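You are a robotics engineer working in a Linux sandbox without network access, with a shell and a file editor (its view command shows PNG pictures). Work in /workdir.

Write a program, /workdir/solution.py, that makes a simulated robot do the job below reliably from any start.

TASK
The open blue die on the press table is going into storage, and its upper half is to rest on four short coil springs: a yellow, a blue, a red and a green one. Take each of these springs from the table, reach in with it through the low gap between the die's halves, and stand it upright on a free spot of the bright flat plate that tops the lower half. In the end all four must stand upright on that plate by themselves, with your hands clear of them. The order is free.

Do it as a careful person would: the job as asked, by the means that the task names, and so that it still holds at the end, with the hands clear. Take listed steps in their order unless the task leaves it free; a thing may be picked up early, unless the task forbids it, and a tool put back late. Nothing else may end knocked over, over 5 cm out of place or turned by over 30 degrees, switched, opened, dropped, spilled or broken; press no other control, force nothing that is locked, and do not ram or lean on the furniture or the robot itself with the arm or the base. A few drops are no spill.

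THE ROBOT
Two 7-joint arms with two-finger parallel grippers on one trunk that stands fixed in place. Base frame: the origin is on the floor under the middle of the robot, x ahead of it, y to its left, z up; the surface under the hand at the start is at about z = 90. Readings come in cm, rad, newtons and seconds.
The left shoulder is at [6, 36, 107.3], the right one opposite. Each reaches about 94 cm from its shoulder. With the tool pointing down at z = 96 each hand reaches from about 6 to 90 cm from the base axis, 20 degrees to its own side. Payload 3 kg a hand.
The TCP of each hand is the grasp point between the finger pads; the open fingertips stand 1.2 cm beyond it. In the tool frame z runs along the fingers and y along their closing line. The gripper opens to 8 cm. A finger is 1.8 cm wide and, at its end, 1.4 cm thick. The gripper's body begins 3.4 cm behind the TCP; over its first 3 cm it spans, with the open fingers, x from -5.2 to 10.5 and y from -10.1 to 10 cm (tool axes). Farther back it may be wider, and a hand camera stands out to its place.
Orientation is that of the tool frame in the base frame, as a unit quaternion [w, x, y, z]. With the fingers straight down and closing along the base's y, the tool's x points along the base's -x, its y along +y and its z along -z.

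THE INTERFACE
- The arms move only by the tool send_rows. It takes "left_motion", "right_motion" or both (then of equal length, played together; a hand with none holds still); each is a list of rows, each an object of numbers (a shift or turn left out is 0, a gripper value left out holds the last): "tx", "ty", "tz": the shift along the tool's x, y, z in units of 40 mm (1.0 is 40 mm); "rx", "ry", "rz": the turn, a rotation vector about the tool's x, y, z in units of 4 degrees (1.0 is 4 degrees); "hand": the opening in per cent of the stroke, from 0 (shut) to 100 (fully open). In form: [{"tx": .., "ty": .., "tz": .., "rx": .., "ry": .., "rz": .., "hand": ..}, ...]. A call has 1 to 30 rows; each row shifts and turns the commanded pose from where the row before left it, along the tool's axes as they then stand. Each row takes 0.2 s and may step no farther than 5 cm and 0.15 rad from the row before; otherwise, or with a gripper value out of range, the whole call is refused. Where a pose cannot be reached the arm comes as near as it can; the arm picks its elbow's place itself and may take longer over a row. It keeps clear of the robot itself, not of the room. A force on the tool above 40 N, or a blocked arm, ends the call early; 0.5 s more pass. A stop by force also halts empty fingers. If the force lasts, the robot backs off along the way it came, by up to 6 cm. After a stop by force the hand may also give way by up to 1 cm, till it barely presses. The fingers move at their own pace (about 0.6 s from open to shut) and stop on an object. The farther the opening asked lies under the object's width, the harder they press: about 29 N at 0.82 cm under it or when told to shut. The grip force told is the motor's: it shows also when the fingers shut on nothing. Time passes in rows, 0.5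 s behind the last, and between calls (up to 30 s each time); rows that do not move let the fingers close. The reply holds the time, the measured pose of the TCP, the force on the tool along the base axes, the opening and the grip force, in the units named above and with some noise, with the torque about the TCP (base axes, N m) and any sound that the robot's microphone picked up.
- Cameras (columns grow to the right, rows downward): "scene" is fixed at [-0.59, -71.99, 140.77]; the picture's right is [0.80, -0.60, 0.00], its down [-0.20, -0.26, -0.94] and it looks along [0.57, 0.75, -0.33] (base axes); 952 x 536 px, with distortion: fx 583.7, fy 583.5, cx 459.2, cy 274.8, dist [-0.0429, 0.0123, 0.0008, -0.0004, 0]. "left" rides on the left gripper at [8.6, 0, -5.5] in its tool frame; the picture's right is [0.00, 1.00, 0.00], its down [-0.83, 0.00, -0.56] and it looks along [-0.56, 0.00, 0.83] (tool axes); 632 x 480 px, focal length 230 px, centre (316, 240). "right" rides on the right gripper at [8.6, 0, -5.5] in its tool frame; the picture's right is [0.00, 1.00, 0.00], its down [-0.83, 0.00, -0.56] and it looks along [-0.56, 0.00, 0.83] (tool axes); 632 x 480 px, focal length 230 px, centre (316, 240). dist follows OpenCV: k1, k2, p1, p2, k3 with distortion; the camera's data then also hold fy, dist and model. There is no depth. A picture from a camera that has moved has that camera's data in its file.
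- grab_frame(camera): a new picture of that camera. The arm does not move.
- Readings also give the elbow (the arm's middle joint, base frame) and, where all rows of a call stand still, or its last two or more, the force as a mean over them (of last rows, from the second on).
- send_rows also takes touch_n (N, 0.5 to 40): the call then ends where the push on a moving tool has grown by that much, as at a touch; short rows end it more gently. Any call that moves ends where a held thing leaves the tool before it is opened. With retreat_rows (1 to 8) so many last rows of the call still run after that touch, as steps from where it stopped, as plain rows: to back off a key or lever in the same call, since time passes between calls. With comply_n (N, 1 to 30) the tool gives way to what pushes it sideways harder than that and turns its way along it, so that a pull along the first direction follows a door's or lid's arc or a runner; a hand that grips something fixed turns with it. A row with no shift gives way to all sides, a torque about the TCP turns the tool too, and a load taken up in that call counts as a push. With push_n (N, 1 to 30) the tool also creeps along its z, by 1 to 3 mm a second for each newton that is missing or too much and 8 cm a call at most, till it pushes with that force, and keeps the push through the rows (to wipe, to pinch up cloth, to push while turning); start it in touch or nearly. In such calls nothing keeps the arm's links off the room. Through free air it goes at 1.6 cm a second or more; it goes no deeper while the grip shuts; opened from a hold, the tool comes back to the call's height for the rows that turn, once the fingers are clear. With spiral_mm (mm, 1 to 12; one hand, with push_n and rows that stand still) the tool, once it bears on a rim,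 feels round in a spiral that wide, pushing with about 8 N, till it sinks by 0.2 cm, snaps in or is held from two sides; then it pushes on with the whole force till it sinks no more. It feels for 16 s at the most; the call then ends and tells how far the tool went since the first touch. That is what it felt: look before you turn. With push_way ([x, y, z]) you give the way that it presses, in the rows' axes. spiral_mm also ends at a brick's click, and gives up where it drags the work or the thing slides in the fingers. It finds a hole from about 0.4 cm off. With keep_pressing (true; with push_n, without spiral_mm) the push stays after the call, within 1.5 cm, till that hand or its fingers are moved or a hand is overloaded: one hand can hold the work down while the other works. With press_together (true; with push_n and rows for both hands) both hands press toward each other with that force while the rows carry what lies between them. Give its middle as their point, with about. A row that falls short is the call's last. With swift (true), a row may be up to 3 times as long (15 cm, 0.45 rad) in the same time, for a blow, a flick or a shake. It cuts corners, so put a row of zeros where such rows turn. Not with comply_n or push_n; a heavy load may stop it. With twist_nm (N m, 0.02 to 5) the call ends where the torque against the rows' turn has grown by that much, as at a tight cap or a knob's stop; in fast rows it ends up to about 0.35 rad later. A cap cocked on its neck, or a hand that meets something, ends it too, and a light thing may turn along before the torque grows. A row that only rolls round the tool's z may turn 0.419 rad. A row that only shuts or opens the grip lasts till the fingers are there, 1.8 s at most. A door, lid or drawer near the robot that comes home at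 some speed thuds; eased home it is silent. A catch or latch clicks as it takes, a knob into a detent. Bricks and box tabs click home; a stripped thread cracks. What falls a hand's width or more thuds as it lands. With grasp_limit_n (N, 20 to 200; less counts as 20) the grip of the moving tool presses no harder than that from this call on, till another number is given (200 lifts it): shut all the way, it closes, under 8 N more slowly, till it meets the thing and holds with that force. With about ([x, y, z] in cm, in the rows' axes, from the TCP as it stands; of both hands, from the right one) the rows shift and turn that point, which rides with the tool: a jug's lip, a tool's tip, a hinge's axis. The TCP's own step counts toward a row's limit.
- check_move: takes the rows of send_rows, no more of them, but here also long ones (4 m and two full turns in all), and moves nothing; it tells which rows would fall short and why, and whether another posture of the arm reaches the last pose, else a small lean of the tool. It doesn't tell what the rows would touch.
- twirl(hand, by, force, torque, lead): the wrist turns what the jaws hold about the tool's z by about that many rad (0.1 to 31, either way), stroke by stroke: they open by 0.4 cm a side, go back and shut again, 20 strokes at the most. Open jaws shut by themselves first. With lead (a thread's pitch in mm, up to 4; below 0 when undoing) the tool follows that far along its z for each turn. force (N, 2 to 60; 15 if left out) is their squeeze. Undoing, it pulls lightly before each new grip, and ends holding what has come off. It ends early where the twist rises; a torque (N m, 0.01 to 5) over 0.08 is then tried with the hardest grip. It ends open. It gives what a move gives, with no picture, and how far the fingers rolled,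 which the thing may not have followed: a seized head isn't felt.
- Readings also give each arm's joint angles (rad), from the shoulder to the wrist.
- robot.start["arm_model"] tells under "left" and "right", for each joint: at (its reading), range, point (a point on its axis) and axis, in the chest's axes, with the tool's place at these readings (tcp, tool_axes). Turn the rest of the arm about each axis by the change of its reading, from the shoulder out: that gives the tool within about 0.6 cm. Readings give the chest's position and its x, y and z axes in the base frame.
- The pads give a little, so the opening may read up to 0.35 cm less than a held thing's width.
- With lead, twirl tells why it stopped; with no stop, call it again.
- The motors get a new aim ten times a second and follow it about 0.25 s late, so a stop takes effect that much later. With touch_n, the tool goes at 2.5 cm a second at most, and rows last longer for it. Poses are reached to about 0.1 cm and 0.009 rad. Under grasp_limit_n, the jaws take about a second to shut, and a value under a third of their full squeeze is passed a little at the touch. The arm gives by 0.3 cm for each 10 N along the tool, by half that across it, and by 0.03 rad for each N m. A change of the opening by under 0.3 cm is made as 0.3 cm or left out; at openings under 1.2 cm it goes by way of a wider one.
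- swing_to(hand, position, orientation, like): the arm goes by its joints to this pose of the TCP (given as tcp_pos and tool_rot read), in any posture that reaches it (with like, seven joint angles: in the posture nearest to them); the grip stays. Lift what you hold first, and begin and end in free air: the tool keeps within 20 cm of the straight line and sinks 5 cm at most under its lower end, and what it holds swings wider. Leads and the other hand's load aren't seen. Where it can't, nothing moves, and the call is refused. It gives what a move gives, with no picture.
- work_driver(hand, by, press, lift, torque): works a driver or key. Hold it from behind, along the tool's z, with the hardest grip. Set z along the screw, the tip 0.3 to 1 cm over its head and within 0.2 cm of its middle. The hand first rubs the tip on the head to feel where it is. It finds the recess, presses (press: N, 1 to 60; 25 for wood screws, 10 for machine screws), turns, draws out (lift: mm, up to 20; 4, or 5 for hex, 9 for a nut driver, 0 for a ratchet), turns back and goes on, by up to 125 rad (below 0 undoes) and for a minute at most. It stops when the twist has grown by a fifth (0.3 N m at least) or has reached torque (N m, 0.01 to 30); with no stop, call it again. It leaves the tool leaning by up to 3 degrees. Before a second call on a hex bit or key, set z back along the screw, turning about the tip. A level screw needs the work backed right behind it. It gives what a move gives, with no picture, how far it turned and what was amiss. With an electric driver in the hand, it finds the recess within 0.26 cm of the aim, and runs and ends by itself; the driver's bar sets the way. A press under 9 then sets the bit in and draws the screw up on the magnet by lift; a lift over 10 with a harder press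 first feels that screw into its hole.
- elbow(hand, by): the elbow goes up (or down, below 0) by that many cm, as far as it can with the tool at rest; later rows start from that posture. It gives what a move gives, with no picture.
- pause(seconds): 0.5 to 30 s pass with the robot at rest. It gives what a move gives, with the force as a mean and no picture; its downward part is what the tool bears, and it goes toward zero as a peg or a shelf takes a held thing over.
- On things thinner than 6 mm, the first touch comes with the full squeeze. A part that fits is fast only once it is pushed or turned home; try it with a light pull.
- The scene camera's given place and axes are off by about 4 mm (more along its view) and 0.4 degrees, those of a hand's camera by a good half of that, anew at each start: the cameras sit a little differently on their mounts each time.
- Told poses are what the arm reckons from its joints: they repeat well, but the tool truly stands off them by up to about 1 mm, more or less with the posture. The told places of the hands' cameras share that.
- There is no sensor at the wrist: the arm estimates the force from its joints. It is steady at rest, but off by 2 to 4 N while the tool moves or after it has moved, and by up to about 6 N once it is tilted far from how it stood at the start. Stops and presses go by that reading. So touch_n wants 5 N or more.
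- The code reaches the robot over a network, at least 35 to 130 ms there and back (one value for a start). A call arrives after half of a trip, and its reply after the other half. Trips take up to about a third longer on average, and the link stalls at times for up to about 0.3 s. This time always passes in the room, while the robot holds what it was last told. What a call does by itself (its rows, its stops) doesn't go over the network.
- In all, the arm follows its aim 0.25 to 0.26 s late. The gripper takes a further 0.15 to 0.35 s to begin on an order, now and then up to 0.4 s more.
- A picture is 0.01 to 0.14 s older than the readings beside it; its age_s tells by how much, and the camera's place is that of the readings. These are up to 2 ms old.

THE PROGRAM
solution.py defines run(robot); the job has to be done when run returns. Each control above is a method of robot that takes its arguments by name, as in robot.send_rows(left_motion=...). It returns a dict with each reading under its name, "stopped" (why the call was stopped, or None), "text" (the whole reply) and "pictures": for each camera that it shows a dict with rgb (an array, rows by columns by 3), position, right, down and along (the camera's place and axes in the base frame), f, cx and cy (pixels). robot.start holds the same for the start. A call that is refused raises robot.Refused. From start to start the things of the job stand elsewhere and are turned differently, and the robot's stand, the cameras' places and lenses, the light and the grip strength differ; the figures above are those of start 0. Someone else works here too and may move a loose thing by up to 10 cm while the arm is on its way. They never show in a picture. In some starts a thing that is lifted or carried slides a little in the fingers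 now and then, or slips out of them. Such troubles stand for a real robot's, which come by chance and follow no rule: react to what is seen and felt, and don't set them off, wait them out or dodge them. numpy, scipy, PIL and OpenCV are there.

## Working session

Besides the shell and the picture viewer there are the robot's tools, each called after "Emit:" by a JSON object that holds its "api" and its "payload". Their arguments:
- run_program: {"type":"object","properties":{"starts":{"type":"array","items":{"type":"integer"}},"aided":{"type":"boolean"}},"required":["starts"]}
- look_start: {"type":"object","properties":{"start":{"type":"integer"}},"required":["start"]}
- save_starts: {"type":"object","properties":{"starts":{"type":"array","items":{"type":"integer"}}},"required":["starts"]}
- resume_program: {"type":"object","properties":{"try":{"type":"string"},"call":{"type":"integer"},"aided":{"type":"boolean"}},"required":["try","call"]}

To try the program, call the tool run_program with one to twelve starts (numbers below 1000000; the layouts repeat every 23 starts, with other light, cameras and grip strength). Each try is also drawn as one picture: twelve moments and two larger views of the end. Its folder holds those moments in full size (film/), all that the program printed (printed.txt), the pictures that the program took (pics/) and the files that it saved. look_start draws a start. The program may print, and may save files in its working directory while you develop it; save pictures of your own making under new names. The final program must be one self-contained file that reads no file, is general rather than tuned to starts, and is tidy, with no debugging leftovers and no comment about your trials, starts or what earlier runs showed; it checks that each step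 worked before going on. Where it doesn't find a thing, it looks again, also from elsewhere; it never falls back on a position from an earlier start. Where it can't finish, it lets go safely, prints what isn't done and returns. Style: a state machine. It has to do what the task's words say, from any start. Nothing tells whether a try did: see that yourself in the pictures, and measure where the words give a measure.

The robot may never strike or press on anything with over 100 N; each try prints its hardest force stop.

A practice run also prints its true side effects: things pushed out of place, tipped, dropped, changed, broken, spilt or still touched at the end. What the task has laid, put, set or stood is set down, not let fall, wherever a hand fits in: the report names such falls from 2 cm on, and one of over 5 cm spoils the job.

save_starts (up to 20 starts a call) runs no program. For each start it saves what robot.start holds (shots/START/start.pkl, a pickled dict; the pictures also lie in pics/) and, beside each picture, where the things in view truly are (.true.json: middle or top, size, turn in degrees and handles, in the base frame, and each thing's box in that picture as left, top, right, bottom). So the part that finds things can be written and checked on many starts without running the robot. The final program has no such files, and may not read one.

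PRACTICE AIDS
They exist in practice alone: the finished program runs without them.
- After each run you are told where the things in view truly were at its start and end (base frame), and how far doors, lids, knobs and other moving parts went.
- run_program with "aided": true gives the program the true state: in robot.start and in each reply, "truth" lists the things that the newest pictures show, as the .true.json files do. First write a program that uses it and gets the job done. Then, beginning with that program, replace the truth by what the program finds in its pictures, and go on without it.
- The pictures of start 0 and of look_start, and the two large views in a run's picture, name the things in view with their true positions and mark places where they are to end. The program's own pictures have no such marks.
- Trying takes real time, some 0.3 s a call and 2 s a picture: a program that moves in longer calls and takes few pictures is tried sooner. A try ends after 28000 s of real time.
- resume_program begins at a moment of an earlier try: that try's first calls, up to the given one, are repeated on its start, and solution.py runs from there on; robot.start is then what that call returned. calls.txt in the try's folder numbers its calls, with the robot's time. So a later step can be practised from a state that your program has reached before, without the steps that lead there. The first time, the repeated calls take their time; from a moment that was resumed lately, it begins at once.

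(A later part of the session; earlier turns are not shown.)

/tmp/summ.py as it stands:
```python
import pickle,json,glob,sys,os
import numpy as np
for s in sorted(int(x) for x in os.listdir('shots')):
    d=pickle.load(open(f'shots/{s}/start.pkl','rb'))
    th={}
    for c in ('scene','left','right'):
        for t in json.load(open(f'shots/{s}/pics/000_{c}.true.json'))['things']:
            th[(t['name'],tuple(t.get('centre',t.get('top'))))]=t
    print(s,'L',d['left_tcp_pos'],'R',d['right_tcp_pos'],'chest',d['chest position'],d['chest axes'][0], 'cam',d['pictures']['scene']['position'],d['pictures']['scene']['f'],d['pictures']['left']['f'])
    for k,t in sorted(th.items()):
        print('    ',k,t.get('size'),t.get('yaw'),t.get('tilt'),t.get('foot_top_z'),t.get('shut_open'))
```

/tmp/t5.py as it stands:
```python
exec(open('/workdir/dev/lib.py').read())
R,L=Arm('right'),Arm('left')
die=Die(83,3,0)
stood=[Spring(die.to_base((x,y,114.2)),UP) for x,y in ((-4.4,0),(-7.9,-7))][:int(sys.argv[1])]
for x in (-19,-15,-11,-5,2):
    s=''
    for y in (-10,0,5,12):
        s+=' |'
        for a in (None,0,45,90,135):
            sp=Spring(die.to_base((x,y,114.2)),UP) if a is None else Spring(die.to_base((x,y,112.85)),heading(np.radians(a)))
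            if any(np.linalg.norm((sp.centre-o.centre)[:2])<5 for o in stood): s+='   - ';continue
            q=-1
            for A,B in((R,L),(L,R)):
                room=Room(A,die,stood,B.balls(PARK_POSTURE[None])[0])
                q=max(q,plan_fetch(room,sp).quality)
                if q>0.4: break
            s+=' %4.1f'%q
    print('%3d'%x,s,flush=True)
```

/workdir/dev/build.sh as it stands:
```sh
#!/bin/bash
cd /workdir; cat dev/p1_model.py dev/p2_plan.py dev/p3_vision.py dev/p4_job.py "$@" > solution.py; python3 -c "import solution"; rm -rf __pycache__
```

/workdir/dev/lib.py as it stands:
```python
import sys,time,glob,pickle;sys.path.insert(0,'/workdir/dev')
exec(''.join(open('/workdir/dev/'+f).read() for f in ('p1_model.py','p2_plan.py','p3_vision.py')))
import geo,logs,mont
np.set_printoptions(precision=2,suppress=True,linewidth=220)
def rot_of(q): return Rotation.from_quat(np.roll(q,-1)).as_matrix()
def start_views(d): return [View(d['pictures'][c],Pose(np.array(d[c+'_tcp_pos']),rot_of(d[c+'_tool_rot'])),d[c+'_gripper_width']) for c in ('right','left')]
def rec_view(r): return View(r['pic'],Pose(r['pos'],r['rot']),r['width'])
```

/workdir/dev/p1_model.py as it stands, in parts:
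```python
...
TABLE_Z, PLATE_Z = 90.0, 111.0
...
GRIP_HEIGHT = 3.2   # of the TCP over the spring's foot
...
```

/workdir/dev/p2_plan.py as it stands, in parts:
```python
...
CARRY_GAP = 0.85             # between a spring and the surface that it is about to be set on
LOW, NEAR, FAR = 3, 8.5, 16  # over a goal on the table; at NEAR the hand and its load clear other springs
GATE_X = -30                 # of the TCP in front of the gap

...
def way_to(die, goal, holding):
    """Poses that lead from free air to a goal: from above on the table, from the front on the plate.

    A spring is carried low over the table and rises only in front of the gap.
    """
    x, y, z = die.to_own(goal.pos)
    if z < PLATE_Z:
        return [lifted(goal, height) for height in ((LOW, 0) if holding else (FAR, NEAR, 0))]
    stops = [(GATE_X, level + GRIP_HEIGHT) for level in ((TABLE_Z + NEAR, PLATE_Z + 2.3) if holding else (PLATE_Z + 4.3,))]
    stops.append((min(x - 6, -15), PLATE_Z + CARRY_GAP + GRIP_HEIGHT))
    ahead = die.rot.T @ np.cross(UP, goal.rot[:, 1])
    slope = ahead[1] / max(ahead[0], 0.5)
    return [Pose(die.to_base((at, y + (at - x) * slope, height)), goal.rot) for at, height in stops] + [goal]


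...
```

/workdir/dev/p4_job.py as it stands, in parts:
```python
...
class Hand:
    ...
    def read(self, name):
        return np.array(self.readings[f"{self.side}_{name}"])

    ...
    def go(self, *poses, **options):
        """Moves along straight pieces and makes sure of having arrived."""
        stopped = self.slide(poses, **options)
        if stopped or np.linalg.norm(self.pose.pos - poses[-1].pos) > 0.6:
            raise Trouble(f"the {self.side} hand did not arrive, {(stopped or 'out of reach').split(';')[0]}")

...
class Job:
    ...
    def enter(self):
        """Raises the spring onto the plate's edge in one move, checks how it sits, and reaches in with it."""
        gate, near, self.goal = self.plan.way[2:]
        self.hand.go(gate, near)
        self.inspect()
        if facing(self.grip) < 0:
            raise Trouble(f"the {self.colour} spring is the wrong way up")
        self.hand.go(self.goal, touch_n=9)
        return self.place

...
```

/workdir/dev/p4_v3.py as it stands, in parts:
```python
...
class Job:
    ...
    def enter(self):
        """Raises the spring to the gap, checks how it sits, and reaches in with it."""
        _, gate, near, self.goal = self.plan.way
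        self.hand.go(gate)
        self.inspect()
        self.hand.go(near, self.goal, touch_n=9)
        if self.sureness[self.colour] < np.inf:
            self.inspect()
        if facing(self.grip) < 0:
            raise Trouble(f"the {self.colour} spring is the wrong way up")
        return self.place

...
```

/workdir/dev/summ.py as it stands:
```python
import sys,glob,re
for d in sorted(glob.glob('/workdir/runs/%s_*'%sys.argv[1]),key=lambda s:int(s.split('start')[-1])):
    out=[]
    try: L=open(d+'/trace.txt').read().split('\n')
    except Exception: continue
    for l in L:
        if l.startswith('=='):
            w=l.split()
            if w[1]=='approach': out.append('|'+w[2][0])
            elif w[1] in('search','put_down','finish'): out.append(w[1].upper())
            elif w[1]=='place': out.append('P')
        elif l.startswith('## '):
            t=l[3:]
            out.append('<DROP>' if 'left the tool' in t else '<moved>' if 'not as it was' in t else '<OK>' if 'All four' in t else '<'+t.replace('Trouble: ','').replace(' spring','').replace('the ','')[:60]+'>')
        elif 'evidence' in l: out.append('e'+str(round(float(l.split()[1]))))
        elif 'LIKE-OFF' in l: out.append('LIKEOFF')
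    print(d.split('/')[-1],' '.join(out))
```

```bash
cd /workdir && python3 dev/summ.py 013 | sed -E 's/ e-?[0-9]+//g' | cut -c1-400; for s in 8 12 15 17 103 107; do echo START $s; grep -A7 -B2 "send_rows.*left the tool" runs/013_start$s/trace.txt | grep -v "^==\|^##\|^--\|swing_to" | sed -E 's/q \[[^]]*\]//; s/ +/ /g; s/stopped in //; s/the held thing left the tool/LEFT/' | awk '/LEFT/{print; n=0; next} /look/{if(seen!=NR-1) print; next}' | cut -c1-220; done
```

```text
013_start0 |b P |r P |y P |g P FINISH <OK>
013_start2 |b P |r P |y P |g <green has slid in fingers.> PUT_DOWN |g P FINISH <OK>
013_start3 |b P |r P |y P |g P FINISH <OK>
013_start4 |y P |b P |r <red has slid in fingers.> PUT_DOWN |r <red has slid in fingers.> PUT_DOWN |g P |r P FINISH <OK>
013_start8 |b P |r <DROP> SEARCH |g P |r P |y P FINISH <OK>
013_start12 |b P |y <DROP> SEARCH |r <red has slid in fingers.> PUT_DOWN |r P |g P |y <DROP> SEARCH SEARCH SEARCH SEARCH FINISH <Not on plate: yellow.>
013_start13 |r P |g P |b P |y P FINISH <OK>
013_start15 |r <DROP> SEARCH |g P |y P |b P |r P FINISH <OK>
013_start17 |b P |y <DROP> SEARCH |r <red has slid in fingers.> PUT_DOWN |r P |g P |y PUT_DOWN |y P FINISH <OK>
013_start103 |b <DROP> SEARCH |r P |b <blue has slid in fingers.> PUT_DOWN |b <blue has slid in fingers.> PUT_DOWN |b P |y P |g <DROP> SEARCH |g PUT_DOWN |g <DROP> SEARCH |g PUT_DOWN <DROP> SEARCH |g PUT_DOWN <DROP> SEARCH |g PUT_DOWN <DROP> SEARCH |g P FINISH <OK>
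013_start107 |r P |b <DROP> SEARCH SEARCH LIKEOFF SEARCH SEARCH LIKEOFF |g <DROP> SEARCH |g P |y P FINISH <Not on plate: blue.>
013_start111 |b P |r P |y <yellow has slid in fingers.> PUT_DOWN |y P |g P FINISH <OK>
START 8
 31 send_rows r t=75.9 [ 53.44 -4.52 115.97] yaw -15 pitch 29.8 w 0.00 F [-0.5 -2.2 -0.3] row 12 (right hand): LEFT heard: thud
START 12
 29 send_rows r t=79.8 [50.52 6.88 99.2 ] yaw -11 pitch 30.4 w 0.00 F [ 0.4 0.8 -1.3] row 12 (right hand): LEFT 
 92 send_rows r t=250.0 [ 54.76 2.97 116.44] yaw 1 pitch 30.3 w 2.58 F [ 0.8 2. -1.5] row 12 (right hand): LEFT heard: thud
START 15
 13 send_rows r t=33.4 [53.17 12.65 98.83] yaw -10 pitch 30.5 w 0.00 F [1. 0.9 0. ] row 10 (right hand): LEFT 
START 17
 29 send_rows r t=77.3 [45.8 15.38 99. ] yaw -5 pitch 29.9 w 2.76 F [ 2.7 2.1 -0.9] row 7 (right hand): LEFT 
START 103
 13 send_rows r t=35.7 [53.42 12.79 98.88] yaw -10 pitch 30.3 w 0.00 F [-1.8 0.5 -3.2] row 8 (right hand): LEFT 
 102 send_rows l t=258.7 [47.02 -8.22 96.24] yaw -0 pitch 30.1 w 0.00 F [-1.1 -3.3 1.3] row 9 (left hand): LEFT 
 133 send_rows l t=322.2 [ 53.34 8.15 109.38] yaw 0 pitch 30.2 w 0.00 F [-1. -2. 0.1] row 8 (left hand): LEFT heard: thud
 149 send_rows r t=360.1 [45.06 7.69 99.03] yaw 6 pitch 44.8 w 0.00 F [-1.1 -1.3 -3.9] row 7 (right hand): LEFT 
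 160 send_rows r t=375.3 [47.61 10.7 96.17] yaw 6 pitch 60.3 w 0.39 F [-1.2 1.1 -2.6] row 4 (right hand): LEFT 
 171 send_rows r t=391.7 [45.93 9.54 96.1 ] yaw 3 pitch 59.6 w 0.00 F [-2.3 1.3 -2.2] row 5 (right hand): LEFT 
START 107
 31 send_rows r t=75.0 [ 57.32 5.87 116.04] yaw -15 pitch 30.1 w 2.81 F [-0.3 -1.5 -2.2] row 12 (right hand): LEFT heard: thud, thud
 99 send_rows r t=202.0 [ 52.81 7.04 103.31] yaw -14 pitch 30.0 w 2.81 F [ 0.5 0.7 -3.4] row 4 (right hand): LEFT 
```

```bash
cd /workdir && python3 - <<'EOF'
p='/workdir/dev/p2_plan.py';s=open(p).read()
def rep(a,b):
    global s
    assert s.count(a)==1,a
    s=s.replace(a,b)
a=s.index("    stops = [(GATE_X");b=s.index("    ahead = ")
s=s[:a]+'''    inner = min(x - 4.5, -15)
    stops = [(GATE_X, GATE_Z), (inner, GATE_Z), (inner, PLATE_Z + CARRY_GAP + GRIP_HEIGHT)]
    if holding:
        stops.insert(0, (GATE_X, TABLE_Z + NEAR + GRIP_HEIGHT))
'''+s[b:]
rep("GATE_X = -30                 # of the TCP in front of the gap","GATE_X, GATE_Z = -30, 118.6  # of the TCP in front of the gap; a spring that has slid down still passes")
open(p,'w').write(s)
p='/workdir/dev/p4_job.py';s=open(p).read()
rep('''        """Raises the spring onto the plate's edge in one move, checks how it sits, and reaches in with it."""
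        gate, near, self.goal = self.plan.way[2:]
        self.hand.go(gate, near)
''','''        """Brings the spring up and over the plate, checks how it sits, and reaches in with it."""
        gate, over, near, self.goal = self.plan.way[2:]
        self.hand.go(gate, over)
''')
rep("self.hand.go(self.goal, touch_n=9)\n        return self.place","self.hand.go(near, self.goal, touch_n=9)\n        return self.place")
open(p,'w').write(s)
EOF
dev/build.sh dev/shim.py; (python3 /tmp/t4.py 0 12 > /tmp/o1 & python3 /tmp/t4.py 12 23 > /tmp/o2; wait); cat /tmp/o1 /tmp/o2 | cut -c1-150 | awk '{print $1,$2,$3}' | tr '\n' ';'
```

```text
0 0.83 31s;1 0.84 24s;2 0.84 26s;3 0.85 24s;4 0.84 17s;5 0.87 57s;6 0.84 35s;7 0.83 22s;8 0.84 26s;9 0.84 34s;10 0.85 38s;11 0.85 28s;12 0.81 28s;13 0.83 16s;14 0.84 47s;15 0.85 26s;16 0.82 32s;17 0.88 32s;18 0.82 25s;19 0.88 57s;20 0.83 22s;21 0.85 45s;22 0.84 26s;
```

```bash
cd /workdir && sed -i 's/for x in (-19,-15,-11,-5,2)/for x in (-19,-15,-11,-5)/; s/for y in (-10,0,5,12)/for y in (-10,0,6)/' /tmp/t5.py && (timeout 560 python3 /tmp/t5.py 0 > /tmp/o1 & timeout 560 python3 /tmp/t5.py 2 > /tmp/o2; wait); cat /tmp/o1; echo; cat /tmp/o2
```

```text
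-19  |  0.9  0.9  0.9  0.9  0.9 |  1.0  0.9  0.8  1.0  0.8 |  0.9  0.9  0.9  0.9  0.9
-15  |  1.0  0.9  0.9  0.9  0.9 |  1.0  1.0  0.8  1.0  0.7 |  0.9  0.9  0.8  0.9  0.8
-11  |  1.0  0.5  0.7  0.7  0.8 |  1.0  1.0  0.7  1.0  0.7 |  0.9  0.8  0.8  0.8  0.5
 -5  |  0.9  0.8  0.5  0.5  0.7 |  0.8  0.9  0.7  0.8  0.5 |  0.5  0.8  0.7  0.7 -1.0

-19  |  0.9  0.9  0.9  0.9  0.9 |  1.0  0.9  0.8  1.0  0.8 |  0.9  0.9  0.9  0.9  0.9
-15  |  1.0  0.9  0.9  0.9  0.9 |  1.0  1.0  0.8  1.0  0.7 |  0.9  0.9  0.8  0.9  0.8
-11  |   -    -    -    -    -  |  1.0  1.0  0.1  1.0  0.7 |  0.9  0.8  0.7  0.8  0.1
 -5  |   -    -    -    -    -  |   -    -    -    -    -  | -1.0  0.2 -1.0 -1.0 -1.0
```

```bash
cd /workdir; ls; ls dev; wc -l dev/*.py solution.py; cat dev/build.sh; cat dev/shim.py
```

```text
dev
pics
runs
shots
solution.py
start0
a.png
b.png
build.sh
ends.py
exp.py
exp2.py
exp_common.py
geo.py
kin.py
lib.py
logs.py
m_right.png
m_scene.png
mont.py
p1_model.py
p2_old.py
p2_plan.py
p2_v2.py
p2_v3.py
p3_aided.py
p3_v2.py
p3_vision.py
p4_job.py
p4_v2.py
p4_v3.py
shim.py
shim_flip.py
summ.py
tr.sh
    36 dev/ends.py
    44 dev/exp.py
    30 dev/exp2.py
    40 dev/exp_common.py
    32 dev/geo.py
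   103 dev/kin.py
     7 dev/lib.py
     6 dev/logs.py
    11 dev/mont.py
   324 dev/p1_model.py
   109 dev/p2_old.py
   207 dev/p2_plan.py
   152 dev/p2_v2.py
   194 dev/p2_v3.py
    53 dev/p3_aided.py
   184 dev/p3_v2.py
   192 dev/p3_vision.py
   393 dev/p4_job.py
   376 dev/p4_v2.py
   396 dev/p4_v3.py
    94 dev/shim.py
    36 dev/shim_flip.py
    17 dev/summ.py
  1210 solution.py
  4246 total
#!/bin/bash
cd /workdir; cat dev/p1_model.py dev/p2_plan.py dev/p3_vision.py dev/p4_job.py "$@" > solution.py; python3 -c "import solution"; rm -rf __pycache__


# ---- development logging
import pickle as _pk
np.set_printoptions(precision=2, suppress=True, linewidth=220)
_LOG = []
_JOB = [None]
_F = [None]


def _p(*a):
    if _F[0] is None:
        _F[0] = open("trace.txt", "w")
    _print(*a, file=_F[0], flush=True)


import builtins as _b
_print = _b.print


def print(*a):
    _p("##", *a)
    _print(*a)


class _Spy:
    def __init__(self, robot):
        self._r = robot
        self.start = robot.start
        self.Refused = robot.Refused
        self.n = 0

    def __getattr__(self, name):
        def call(**kw):
            r = getattr(self._r, name)(**kw)
            self.n += 1
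            job = _JOB[0]
            if name == "grab_frame":
                cam = kw["camera"]
                p = r["pictures"][cam]
                p["truth"] = r.get("truth")
                hand = [h for h in job.hands if h.side == cam]
                hand = hand[0] if hand else job.hands[0]
                rec = dict(n=self.n, state=job._state, colour=job.colour, side=cam, pos=hand.pose.pos, rot=hand.pose.rot, width=hand.width, truth=r.get("truth"),
                           pic={k: v for k, v in p.items() if k not in ("rgb", "truth")}, png=cv2.imencode(".png", p["rgb"][..., ::-1])[1].tobytes())
                _LOG.append(rec)
                s = ""
                for t in r.get("truth") or []:
                    if t["name"] == "short die spring":
                        d = np.array(t["centre"]) - hand.pose.pos
                        s += " | %s t%d" % (np.array(t["centre"]), t["tilt"])
                        if np.linalg.norm(d) < 5:
                            s += " IN%s" % (LEVEL @ (hand.pose.rot.T @ d))
                _p("   %3d look %s%s" % (self.n, cam, s))
            else:
                side = kw.get("hand") or ("left" if "left_motion" in kw else "right")
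                R = rotation_of(r[side + "_tool_rot"])
                _p("   %3d %-9s %s t=%.1f %s yaw %.0f pitch %.1f q %s w %.2f F %s %s" % (
                    self.n, name, side[0], r["t"], np.array(r[side + "_tcp_pos"]), np.degrees(np.arctan2(R[1, 2], R[0, 2])), -np.degrees(np.arcsin(np.clip(R[2, 2], -1, 1))),
                    np.array(r[side + "_joint angles"]), r[side + "_gripper_width"], np.array(r[side + "_ft_force"]), (r["stopped"] or "").split(";")[0].replace("the force on the tool changed by as much as was asked","TOUCH")),
                    ("LIKE-OFF %.2f" % np.abs(np.array(r[side + "_joint angles"]) - kw["like"]).max()) if name == "swing_to" and np.abs(np.array(r[side + "_joint angles"]) - kw["like"]).max() > 0.15 else "",
                    " ".join(l for l in r["text"].split("\n") if "sound" in l or "heard" in l or "short" in l and "spring" not in l))
            return r
        return call


def run(robot):
    if "TRUTH0" in globals():
        TRUTH0[0] = robot.start.get("truth")
    job = _JOB[0] = Job(_Spy(robot))
    job._state = None
    for name in STATE_NAMES if "STATE_NAMES" in globals() else "survey search choose approach take carry enter place put_down recover finish".split():
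        def wrap(f, name=name):
            def g():
                job._state = name
                if "HELD" in globals():
                    HELD[0] = job.colour if name in ("lift", "carry", "enter", "set_down") else None
                _p("==", name, job.colour, "missing", sorted(job.missing), {c: "%s%s" % (s.centre, "" if s.axis[2] > 0.9 else s.axis) for c, s in job.springs.items() if name in ("choose", "take") and (name == "choose" or c == job.colour)})
                return f()
            return g
        setattr(job, name, wrap(getattr(job, name)))
    try:
        job.run()
    finally:
        _pk.dump(dict(log=_LOG, truth=robot.start.get("truth")), open("log.pkl", "wb"))


_te = top_evidence


def top_evidence(view, spring):
    e = _te(view, spring)
    _p("       evidence %.1f seat %s" % (e, LEVEL @ view.pose.rot.T @ (spring.centre - view.pose.pos)))
    return e
```

```bash
cd /workdir; cat dev/p1_model.py dev/p2_plan.py
```

```text
"""Stand four coil springs on the bright plate of an open die.

Lengths are in cm and in the base frame unless said otherwise. The hand works with
its camera on top and its fingers 30 degrees below level, so that it fits between
the die's halves.
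"""
from collections import Counter, namedtuple
from itertools import product

import cv2
import numpy as np
from scipy.ndimage import gaussian_filter1d
from scipy.optimize import least_squares
from scipy.spatial.distance import cdist
from scipy.spatial.transform import Rotation

Pose = namedtuple("Pose", "pos rot")
Spring = namedtuple("Spring", "centre axis")
UP = np.array([0.0, 0.0, 1.0])

# ---------------------------------------------------------------- the work

COLOURS = ("yellow", "blue", "red", "green")
RADIUS, LENGTH, LYING_HEIGHT = 1.95, 6.4, 1.85
TABLE_Z, PLATE_Z = 90.0, 111.0
LEVELS = (TABLE_Z, 92.0, PLATE_Z)
TABLE_X, TABLE_SPOTS = -39, (-30, -13, -6, 0, 7, 24)   # between the table's slots
SPOT_ROWS = ([(-4.4, 0.0)], [(-7.9, -7.0), (-7.9, 7.0)], [(-10.4, 0.0)])

# The press as boxes (x from, to, y from, to, z from, to) around the die's middle.
PRESS = np.array([
    (-53, 60, -150, 150, 0, TABLE_Z),        # table
    (-25.5, 25.5, -38, 31, 90, 92),          # base plate
    (-25, -18.5, 27, 48, 90, 98),            # clamp
    (-11, -4.5, -52, -33, 90, 98),           # clamp
    (-23.3, 23.3, -27, 27, 92, 105.5),       # lower shoe
    (-23.3, 23.3, -24, 24, 100, PLATE_Z),    # plate, heel blocks and bushings
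    (-14.8, -12.8, 14, 16, 111, 112.4),      # nest pin
    (-14.8, -12.8, -16, -14, 111, 112.4),    # nest pin
    (-12.3, 12.3, -15.5, 15.5, 128.9, 136),  # punch
    (-22, -17, 18, 23, 124, 136),            # guide pin
    (-22, -17, -23, -18, 124, 136),          # guide pin
    (-23, 23, -27, 27, 134.8, 150),          # upper shoe
    (-24, 24, 28, 60, 133, 150),             # ram clamp
    (-24, 24, -60, -28, 133, 150),           # ram clamp
    (-28, 60, -90, 90, 144.5, 250),          # ram
])

# ---------------------------------------------------------------- the hand

PITCH = np.radians(30)
GRIP_HEIGHT = 3.2   # of the TCP over the spring's foot
GRIP_SHORT = 0.35   # the TCP stays short of the spring's axis, so that the palm is clear


def heading(yaw):
    return np.stack([np.cos(yaw), np.sin(yaw), np.zeros_like(yaw)], -1)


def yaw_of(direction):
    return np.arctan2(direction[1], direction[0])


def hand_axes(yaw, pitch):
    """Tool axes with the fingers pitched down from a heading and the camera above or ahead of them."""
    x = UP * np.cos(pitch) + heading(yaw) * np.sin(pitch)
    z = heading(yaw) * np.cos(pitch) - UP * np.sin(pitch)
    return np.column_stack([x, np.cross(z, x), z])


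def box_points(*spans, step=1.7):
    axes = [np.linspace(a, b, int(np.ceil((b - a) / step)) + 1) for a, b in spans]
    points = np.array(list(product(*axes)))
    return points[np.isclose(points[:, :, None], spans).any(2).sum(1) >= 2]


def finger_points(opening):
    half = opening / 2
    return np.vstack([box_points((-0.9, 0.9), (half, half + 1.4), (-1, 1.2)),
                      box_points((-1, 1), (half + 0.5, half + 2.7), (-3.4, -1.5))])


def hand_points(opening):
    """Points on the edges of the gripper and its camera, in the tool frame."""
    finger = finger_points(opening)
    camera = [(x, y, z) for y in (-2.2, 0, 2.2)
              for x, z in ((10.9, -7.1), (9.6, -5.2), (7.6, -6.5), (8.9, -8.5), (5, -6))]
    return np.vstack([finger, finger * (1, -1, 1), camera,
                      box_points((-2.2, 1.6), (-10.1, 10.1), (-6, -3.4)),
                      box_points((-3.1, 3.1), (-10.1, 10.1), (-10.5, -7)),
                      box_points((-5.2, -3), (-2.2, 2.2), (-8.3, -4.7))])


def is_upright(spring):
    return abs(spring.axis[2]) > 0.9


def ring_points(spring, radius, height, count):
    """Points on a circle round a spring's axis, counterclockwise as seen from its top."""
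    u = np.cross(spring.axis, UP if abs(spring.axis[2]) < 0.7 else heading(0))
    u /= np.linalg.norm(u)
    turn = np.linspace(0, 2 * np.pi, count, endpoint=False)[:, None]
    return spring.centre + height * spring.axis + radius * (np.cos(turn) * u + np.sin(turn) * np.cross(spring.axis, u))


def rim_points(spring, count=48):
    return np.vstack([ring_points(spring, RADIUS, end * LENGTH / 2, count) for end in (1, -1)])


LEVEL = hand_axes(0.0, PITCH)
SEATED = Spring(LEVEL.T @ (GRIP_SHORT, 0, LENGTH / 2 - GRIP_HEIGHT), LEVEL.T @ UP)

# ---------------------------------------------------------------- the arms
# The model is that of the right arm; the left one is its mirror image.

SHOULDER = np.array([6.0, -36.0, 107.3])
UPPER_ARM, FOREARM, CRANK, WRIST, REACH = 31.6, 38.4, 8.25, 8.8, 20.7
QUARTER = np.pi / 2
LINKS = ((0, 0, 0), (0, 0, -QUARTER), (0, UPPER_ARM, QUARTER), (CRANK, 0, QUARTER),
         (-CRANK, FOREARM, -QUARTER), (0, 0, QUARTER), (WRIST, 0, QUARTER), (0, REACH, 0))
JOINT_SIGN = np.array([1, 1, 1, -1, 1, -1, 1])
JOINT_ZERO = np.array([0, 0, 0, 0, 0, np.pi, np.pi / 4])
TOOL_ROLL = 0.75 * np.pi
JOINT_LOW = np.array([-2.86, -1.72, -2.86, 0.45, -2.86, -0.57, -3.64])
JOINT_HIGH = np.array([2.86, 1.72, 2.86, 2.9, 2.86, 2.8, 2.07])
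# From beside the table, fingers down, to the front of the die, camera on top.
STATIONS = np.array([(0.15, -0.88, -0.45, 1.95, -0.38, 1.99, -0.31),
                     (-0.29, -0.33, 1.57, 1.63, -1.1, 2.03, -0.75),
                     (-0.65, 0.84, 2.25, 2.33, -1.62, 1.78, -1.3)])
PARK_POSTURE, FRONT_POSTURE = STATIONS[0], STATIONS[-1]

# Balls that cover the links: link, x, y, z in the link's frame, radius.
BALLS = np.array([
    (0, 0, 0, -22, 9), (0, 0, 0, -12, 7), (1, 0, 0, 6, 6.5), (1, 0, 0, -6, 6.5),
    (1, 0, -12, 0, 6), (1, 0, -19, 0, 6), (2, 0, 0, -7, 6), (2, 8.25, 5.5, 0, 5.8),
    (3, 0, 0, 5.5, 5.8), (3, 0, 0, 0, 5.8), (3, -8.25, 7, 0, 6), (3, -8.25, 13, 0, 6),
    (4, 0, 0, -21, 5.8), (4, 0, 4.5, -17, 4.5), (4, 0, 8, -12, 3.5), (4, 0, 9, -7, 3.5),
    (4, 0, 8.2, 0, 5), (4, 0, 4, 0, 5), (5, 0, 0, 0.5, 5.2), (5, 4.4, 0, 0.5, 5.2),
    (5, 8.8, 3.5, 0, 4.9), (5, 8.8, -1.2, 0, 4.9), (6, 0, 0, 7, 4.6), (6, 4, 4, 8.3, 3),
    (6, 6, 6, 8.3, 2.6)])
BALL_LINK, BALL_RADIUS = BALLS[:, 0].astype(int), BALLS[:, 4]


def link_frames(joints):
    """Frames of the seven links and the tool for each row of joint readings."""
    angles = np.column_stack([joints * JOINT_SIGN + JOINT_ZERO, np.full(len(joints), TOOL_ROLL)])
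    frame = np.eye(4)
    frame[:3, 3] = SHOULDER
    frames = []
    for (a, d, twist), angle in zip(LINKS, angles.T):
        c, s, ct, st = np.cos(angle), np.sin(angle), np.cos(twist), np.sin(twist)
        step = np.zeros((len(joints), 4, 4))
        step[:, :3, 0] = np.column_stack([c, s * ct, s * st])
        step[:, :3, 1] = np.column_stack([-s, c * ct, c * st])
        step[:, :, 2:] = [(0, a), (-st, -d * st), (ct, d * ct), (0, 1)]
        frame = frame @ step
        frames.append(frame)
    return np.stack(frames, 1)


def dot(a, b):
    return (a * b).sum(-1, keepdims=True)


def limit_margin(joints):
    return np.minimum(joints - JOINT_LOW, JOINT_HIGH - joints).min(-1)


def interpolate(start, end, step, turn=0.1):
    """Poses on the straight way from one pose to another, without the first."""
    spin = Rotation.from_matrix(start.rot.T @ end.rot).as_rotvec()
    shift = end.pos - start.pos
    count = int(max(np.linalg.norm(shift) / step, np.linalg.norm(spin) / turn)) + 1
    return [Pose(start.pos + shift * k, start.rot @ Rotation.from_rotvec(spin * k).as_matrix())
            for k in np.arange(1, count + 1) / count]


def trace(poses, step):
    """Poses all along a way of straight pieces."""
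    return [poses[0]] + [p for a, b in zip(poses, poses[1:]) for p in interpolate(a, b, step)]


class Arm:
    """Kinematics of one arm."""

    def __init__(self, side):
        self.side = side
        self.flip = np.array([1, 1 if side == "right" else -1, 1])

    def mirrored(self, pose):
        return Pose(pose.pos * self.flip, pose.rot * np.outer(self.flip, self.flip))

    def tool_poses(self, joints):
        return [self.mirrored(Pose(f[:3, 3], f[:3, :3])) for f in link_frames(joints)[:, -1]]

    def balls(self, joints):
        frames = link_frames(joints)[:, BALL_LINK, :3]
        return (np.einsum("nkij,kj->nki", frames[..., :3], BALLS[:, 1:4]) + frames[..., 3]) * self.flip

    def postures(self, pose, count=600):
        """Joint readings that reach a pose, found by scanning the last joint."""
        pos, rot = self.mirrored(pose)
        q7 = np.linspace(-2.86, 2.86, count)[:, None]
        x6 = np.cos(q7 + TOOL_ROLL) * rot[:, 0] - np.sin(q7 + TOOL_ROLL) * rot[:, 1]
        y6 = -rot[:, 2]
        line = pos + REACH * y6 - WRIST * x6 - SHOULDER
        span = np.sqrt(dot(line, line))
        line = line / span
        upper, lower = np.hypot(UPPER_ARM, CRANK), np.hypot(FOREARM, CRANK)
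        found = []
        with np.errstate(invalid="ignore"):
            q4 = (np.arccos((upper**2 + lower**2 - span**2) / (2 * upper * lower))
                  + np.arctan2(UPPER_ARM, CRANK) + np.arctan2(FOREARM, CRANK) - 2 * np.pi)
            cone = np.arccos((lower**2 + span**2 - upper**2) / (2 * lower * span)) + np.arctan2(CRANK, FOREARM)
            u, v = dot(line, x6), dot(line, y6)
            for branch in (1, -1):
                q6 = (np.arctan2(u, v) + branch * np.arccos(np.cos(cone) / np.hypot(u, v))) % (2 * np.pi)
                z5, x5 = np.sin(q6) * x6 + np.cos(q6) * y6, np.cos(q6) * x6 - np.sin(q6) * y6
                x4 = (dot(line, z5) * z5 - line) / np.sin(cone)
                q5 = np.arctan2(-dot(x5, np.cross(x4, z5)), dot(x5, x4))
                x3, z3 = np.cos(q4) * x4 - np.sin(q4) * z5, np.sin(q4) * x4 + np.cos(q4) * z5
                for lean in (1, -1):
                    q1 = np.arctan2(lean * z3[:, 1:2], lean * z3[:, :1])
                    q2 = lean * np.arccos(z3[:, 2:])
                    z2 = np.hstack([-np.sin(q1), np.cos(q1), 0 * q1])
                    q3 = np.arctan2(dot(x3, z2), dot(x3, np.cross(z2, z3)))
                    found.append(np.hstack([q1, q2, q3, q4, q5, q6, q7]))
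            joints = (np.vstack(found) - JOINT_ZERO) * JOINT_SIGN
            joints = joints[limit_margin(joints) > 0]
        return joints[np.unique(np.round(joints[:, :3] / 0.2), axis=0, return_index=True)[1]]

    def follow(self, joints, poses):
        """The postures that rows through the poses lead to, from each given posture."""
        track = []
        for pos, rot in map(self.mirrored, poses):
            for _ in range(2):
                frames = link_frames(joints)
                tool = frames[:, -1]
                axes = frames[:, :7, :3, 2] * JOINT_SIGN[:, None]
                levers = tool[:, None, :3, 3] - frames[:, :7, :3, 3]
                jacobian = np.concatenate([np.cross(axes, levers), axes], 2)
                spin = Rotation.from_matrix(rot @ tool[:, :3, :3].transpose(0, 2, 1)).as_rotvec()
                error = np.hstack([pos - tool[:, :3, 3], spin])[..., None]
                joints = joints + (jacobian @ np.linalg.solve(
                    jacobian.transpose(0, 2, 1) @ jacobian + 1e-6 * np.eye(6), error))[..., 0]
            track.append(joints)
        return np.stack(track, 1)


# ---------------------------------------------------------------- clearances

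class Die(namedtuple("Die", "x y yaw")):
    """Where the die stands; its own frame keeps the base's heights."""

    @property
    def rot(self):
        return np.column_stack([heading(self.yaw), heading(self.yaw + QUARTER), UP])

    def to_base(self, points):
        return np.asarray(points) @ self.rot.T + (self.x, self.y, 0)

    def to_own(self, points):
        return (np.asarray(points) - (self.x, self.y, 0)) @ self.rot

    def beyond(self, points):
        """How far points lie outside each box of the press, axis by axis."""
        own = self.to_own(points)[..., None, :]
        return np.maximum(PRESS[:, 0::2] - own, own - PRESS[:, 1::2])

    def has_surface(self, point, level, slack):
        """Whether a spring at this point could rest on the press at that height."""
        beyond = self.beyond(point)
        return ((beyond[PRESS[:, 5] == level, :2] < slack).all(1).any()
                and not (beyond < (-slack, -slack, 0)).all(1).any())

    def hides(self, point, eye):
        return (self.beyond(np.linspace(point, eye, 60)) < -1.5).all(-1).any()


def outside(excess):
    return np.linalg.norm(np.maximum(excess, 0), axis=0) + np.minimum(excess.max(0), 0)


def spring_gap(points, spring):
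    offset = points - spring.centre
    along = offset @ spring.axis
    across = np.linalg.norm(offset - np.outer(along, spring.axis), axis=1)
    return outside(np.array([across - RADIUS, np.abs(along) - LENGTH / 2]))


class Room:
    """What one arm has to keep clear of: the press, some springs and the other arm.

    A lying spring may be nudged where there is no other way.
    """

    def __init__(self, arm, die, springs, other_balls):
        self.arm, self.die, self.springs, self.other_balls = arm, die, list(springs), other_balls

    def gap(self, points):
        flat = points.reshape(-1, 3)
        gaps = (cdist(flat, self.other_balls) - BALL_RADIUS).min(1) - 1
        own = np.ascontiguousarray(self.die.to_own(flat).T)
        for box in PRESS:
            gaps = np.minimum(gaps, outside(np.maximum(box[0::2, None] - own, own - box[1::2, None])))
        for spring in self.springs:
            gap = spring_gap(flat, spring) - 0.3
            gaps = np.minimum(gaps, gap if is_upright(spring) else np.maximum(gap, 0.03 + 0.012 * gap))
        return gaps.reshape(points.shape[:-1])

    def hand_gap(self, poses, points):
        return self.gap(np.array([points @ rot.T + pos for pos, rot in poses])).min()

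    def arm_gap(self, joints):
        """Least clearance of the links for each posture, the arm's own shoulder included."""
        balls = self.arm.balls(joints)
        moving, inner, outer = BALL_LINK > 1, BALL_LINK < 2, BALL_LINK > 3
        gaps = (self.gap(balls[:, moving]) - BALL_RADIUS[moving]).min(1)
        to_self = np.linalg.norm(balls[:, outer, None] - balls[:, None, inner], axis=-1)
        return np.minimum(gaps, (to_self - BALL_RADIUS[outer, None] - BALL_RADIUS[inner]).min((1, 2)))

    def swing_gap(self, start, end, points):
        joints = np.linspace(start, end, int(np.abs(end - start).max() / 0.06) + 2)[1:]
        return min(self.arm_gap(joints).min(), self.hand_gap(self.arm.tool_poses(joints), points))


# ---------------------------------------------------------------- planning

# The hand's pitch, the spring's place in the tool frame, and how wide the fingers open for it.
Grip = namedtuple("Grip", "pitch seat opening")
Plan = namedtuple("Plan", "quality way posture grip")
NO_PLAN = Plan(-np.inf, None, None, None)
STANDING_GRIP = Grip(PITCH, SEATED, 6.0)
LYING_GRIP = STANDING_GRIP._replace(pitch=PITCH + QUARTER)
ROOMY = 0.85
CARRY_GAP = 0.85             # between a spring and the surface that it is about to be set on
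LOW, NEAR, FAR = 3, 8.5, 16  # over a goal on the table; at NEAR the hand and its load clear other springs
GATE_X, GATE_Z = -30, 118.6  # of the TCP in front of the gap; a spring that has slid down still passes


def facing(grip):
    """1 if the camera sees the top of the spring in this grip, -1 if its foot, else 0."""
    return int(1.01 * grip.seat.axis @ SEATED.axis)


def outline(grip, holding):
    """Points of the hand that is set for a grip, with or without its spring."""
    points = hand_points(grip.opening)
    return np.vstack([points, rim_points(grip.seat, 12)]) if holding else points


def carried(pose, seat):
    return Spring(pose.pos + pose.rot @ seat.centre, pose.rot @ seat.axis)


def seating(centre, rot, grip):
    """The pose that has a grip's seat at a point."""
    return Pose(centre - rot @ grip.seat.centre, rot)


def lifted(pose, height):
    return Pose(pose.pos + height * UP, pose.rot)


def at_height(pose, height):
    """The pose that has a standing spring's foot so high over the table."""
    return lifted(pose, TABLE_Z + GRIP_HEIGHT + height - pose.pos[2])


def best(plans):
    """The first plan that has room enough, else the one with most."""
    chosen = NO_PLAN
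    for plan in plans:
        if plan.quality > max(chosen.quality, 0):
            chosen = plan
        if chosen.quality > ROOMY:
            break
    return chosen


def capped(plan, quality):
    return plan._replace(quality=min(plan.quality, quality))


def fan(widest, step):
    """Angles up to so many degrees either way, the smallest first."""
    return np.radians(sorted(range(-widest, widest + 1, step), key=abs))


def swing_room(room, start, end, points):
    """Clearance of a swing by the joints; none where the robot would take another way."""
    line = link_frames(np.linspace(start, end, 12))[:, -1, :3, 3]
    sag = min(line[0, 2], line[-1, 2]) - line[:, 2].min()
    bow = np.linalg.norm(line - np.linspace(line[0], line[-1], 12), axis=1).max()
    return min(room.swing_gap(start, end, points), 2 * (4.8 - sag), 19 - bow)


def plan_route(room, start, end):
    """Postures to swing the empty hand through: the shortest roomy route, else the roomiest."""
    via, front = STATIONS[1:]
    rated, points = [], hand_points(8)
    for route in ([], [front], [via], [via, front], [front, via]):
        legs = zip([start] + route, route + [end])
        rated.append((min(swing_room(room, a, b, points) for a, b in legs), route + [end]))
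        if rated[-1][0] > 2.5:
            break
    return max(rated, key=lambda entry: entry[0])


def rate_tracks(room, tracks):
    """1 where an arm's links and joints have room to spare all along a track; 0 where they have none."""
    links = room.arm_gap(tracks.reshape(-1, 7)).reshape(len(tracks), -1).min(1)
    return np.minimum(np.minimum(links / 3.5, limit_margin(tracks).min(1) / 0.3), 1)


def way_to(die, goal, holding):
    """Poses that lead from free air to a goal: from above on the table, from the front on the plate.

    A spring is carried low over the table and rises only in front of the gap.
    """
    x, y, z = die.to_own(goal.pos)
    if z < PLATE_Z:
        return [lifted(goal, height) for height in ((LOW, 0) if holding else (FAR, NEAR, 0))]
    inner = min(x - 4.5, -15)
    stops = [(GATE_X, GATE_Z), (inner, GATE_Z), (inner, PLATE_Z + CARRY_GAP + GRIP_HEIGHT)]
    if holding:
        stops.insert(0, (GATE_X, TABLE_Z + NEAR + GRIP_HEIGHT))
    ahead = die.rot.T @ np.cross(UP, goal.rot[:, 1])
    slope = ahead[1] / max(ahead[0], 0.5)
    return [Pose(die.to_base((at, y + (at - x) * slope, height)), goal.rot) for at, height in stops] + [goal]


def plan_reach(room, centre, yaw, grip):
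    """Rates the empty hand's way to a spring's place, and picks the posture to begin it in."""
    way = way_to(room.die, seating(centre, hand_axes(yaw, grip.pitch), grip), False)
    poses = trace(way[::-1], 3)
    hand = room.hand_gap(poses, outline(grip, False)) / 0.6
    joints = room.arm.postures(way[-1]) if hand > 0 else []
    if len(joints) == 0:
        return NO_PLAN
    tracks = room.arm.follow(joints, poses)
    postures = tracks[:, -1]
    quality = np.minimum(rate_tracks(room, tracks), hand) - 0.08 * np.linalg.norm(postures - FRONT_POSTURE, axis=1)
    return best(Plan(min(quality[i], plan_route(room, FRONT_POSTURE, postures[i])[0] / 2.5), way, postures[i], grip)
                for i in np.argsort(-quality)[:3] if quality[i] > 0)


def plan_carry(room, joints, centre, yaw, grip):
    """Rates the straight pieces by which a held spring gets from a posture to a place, as low as there is room."""
    here, points = room.arm.tool_poses(joints[None])[0], outline(grip, True)
    first, *rest = way_to(room.die, seating(centre + CARRY_GAP * UP, hand_axes(yaw, grip.pitch), grip), True)
    plan = NO_PLAN
    for height in (LOW, (LOW + NEAR) / 2, NEAR):
        across = [at_height(here, height), at_height(first, height)]
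        if height < NEAR and room.hand_gap(trace(across, 2), points) < 1.2:
            continue
        poses = trace([here] + across + rest, 3)
        quality = room.hand_gap(poses[1:], points) / 0.6
        if quality > 0:
            quality = min(quality, rate_tracks(room, room.arm.follow(joints[None], poses))[0])
        plan = Plan(quality, across + rest, joints, grip)
        if quality > 0.6:
            break
    return plan


def free_spots(room):
    """The hindmost spots of the plate that are neither taken nor behind a spring."""
    taken = [room.die.to_own(spring.centre)[:2] for spring in room.springs if spring.centre[2] > PLATE_Z]
    for row in SPOT_ROWS:
        spots = [room.die.to_base((x, y, PLATE_Z + LENGTH / 2)) for x, y in row
                 if all(np.hypot(a - x, b - y) > 5 and (a > x - 1.5 or abs(b - y) > 12) for a, b in taken)]
        if spots:
            return spots
    return []


def plan_place(room, joints):
    """Stands a held spring on the plate."""
    return best(plan_carry(room, joints, spot, room.die.yaw + yaw, STANDING_GRIP)
                for yaw, spot in product(fan(25, 5), free_spots(room)))


def plan_pick(room, spring):
    """Takes a spring so that it can be stood on the plate: with the camera at its top."""
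    def with_placing(plan):
        if plan.quality <= 0:
            return plan
        lift = trace([plan.way[0], way_to(room.die, plan.way[-1], True)[0]], 3)
        return capped(plan, plan_place(room, room.arm.follow(plan.posture[None], lift)[0, -1]).quality)

    if not is_upright(spring):
        return with_placing(plan_reach(room, spring.centre, yaw_of(spring.axis), LYING_GRIP))
    return best(with_placing(plan_reach(room, spring.centre, yaw, STANDING_GRIP))
                for yaw in fan(70, 10) if spring.axis[2] > 0)


def plan_fetch(room, spring):
    """Takes a spring in any way at all, to put it down elsewhere.

    A lying one may be taken off its middle, by its ends, or askew: the closing fingers turn it straight.
    """
    def plans():
        for skew, quarters, pitch, shift in product(fan(30, 15), (0, 2, 1, 3), np.radians((90, 60, 45, 35)), (0, 1, 2)):
            by_ends, straight = quarters % 2, yaw_of(spring.axis) + quarters * QUARTER
            yaw = straight + (skew / 3 if by_ends else skew)
            offset = shift * (0.5 * heading(yaw) - 0.75 * UP if by_ends else 1.1 * heading(straight))
            seat = Spring(hand_axes(yaw, pitch).T @ offset + (0, 0, 0.6), hand_axes(straight, pitch).T @ spring.axis)
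            plan = plan_reach(room, spring.centre, yaw, Grip(pitch, seat, 8 if by_ends else 6 + 3.8 * abs(skew)))
            yield capped(plan, 1 - 0.6 * abs(skew))

    if not is_upright(spring):
        return best(plans())
    grip = STANDING_GRIP._replace(seat=Spring(SEATED.centre, SEATED.axis * np.sign(spring.axis[2])))
    return best(plan_reach(room, spring.centre, yaw, grip) for yaw in fan(90, 10))


def plan_put_down(room, joints, grip):
    """Puts a held spring on the table where it can be taken anew; one held foot up is laid down."""
    grip = grip._replace(pitch={1: PITCH, -1: LYING_GRIP.pitch, 0: grip.pitch}[facing(grip)])
    height = LENGTH / 2 if facing(grip) > 0 else LYING_HEIGHT
    here = room.die.to_own(room.arm.tool_poses(joints[None])[0].pos)[1]

    def plans():
        for y, yaw in product(sorted(TABLE_SPOTS, key=lambda y: abs(y - here / 2)), fan(180, 30)):
            spring = Spring(room.die.to_base((TABLE_X, y, TABLE_Z + height)), hand_axes(yaw, grip.pitch) @ grip.seat.axis)
            plan = plan_carry(room, joints, spring.centre, yaw, grip)
            if plan.quality > 0:
                yield plan._replace(quality=1.4 * min(plan.quality, max(plan_pick(room, spring).quality, 0.01)))

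    return best(plans())
```

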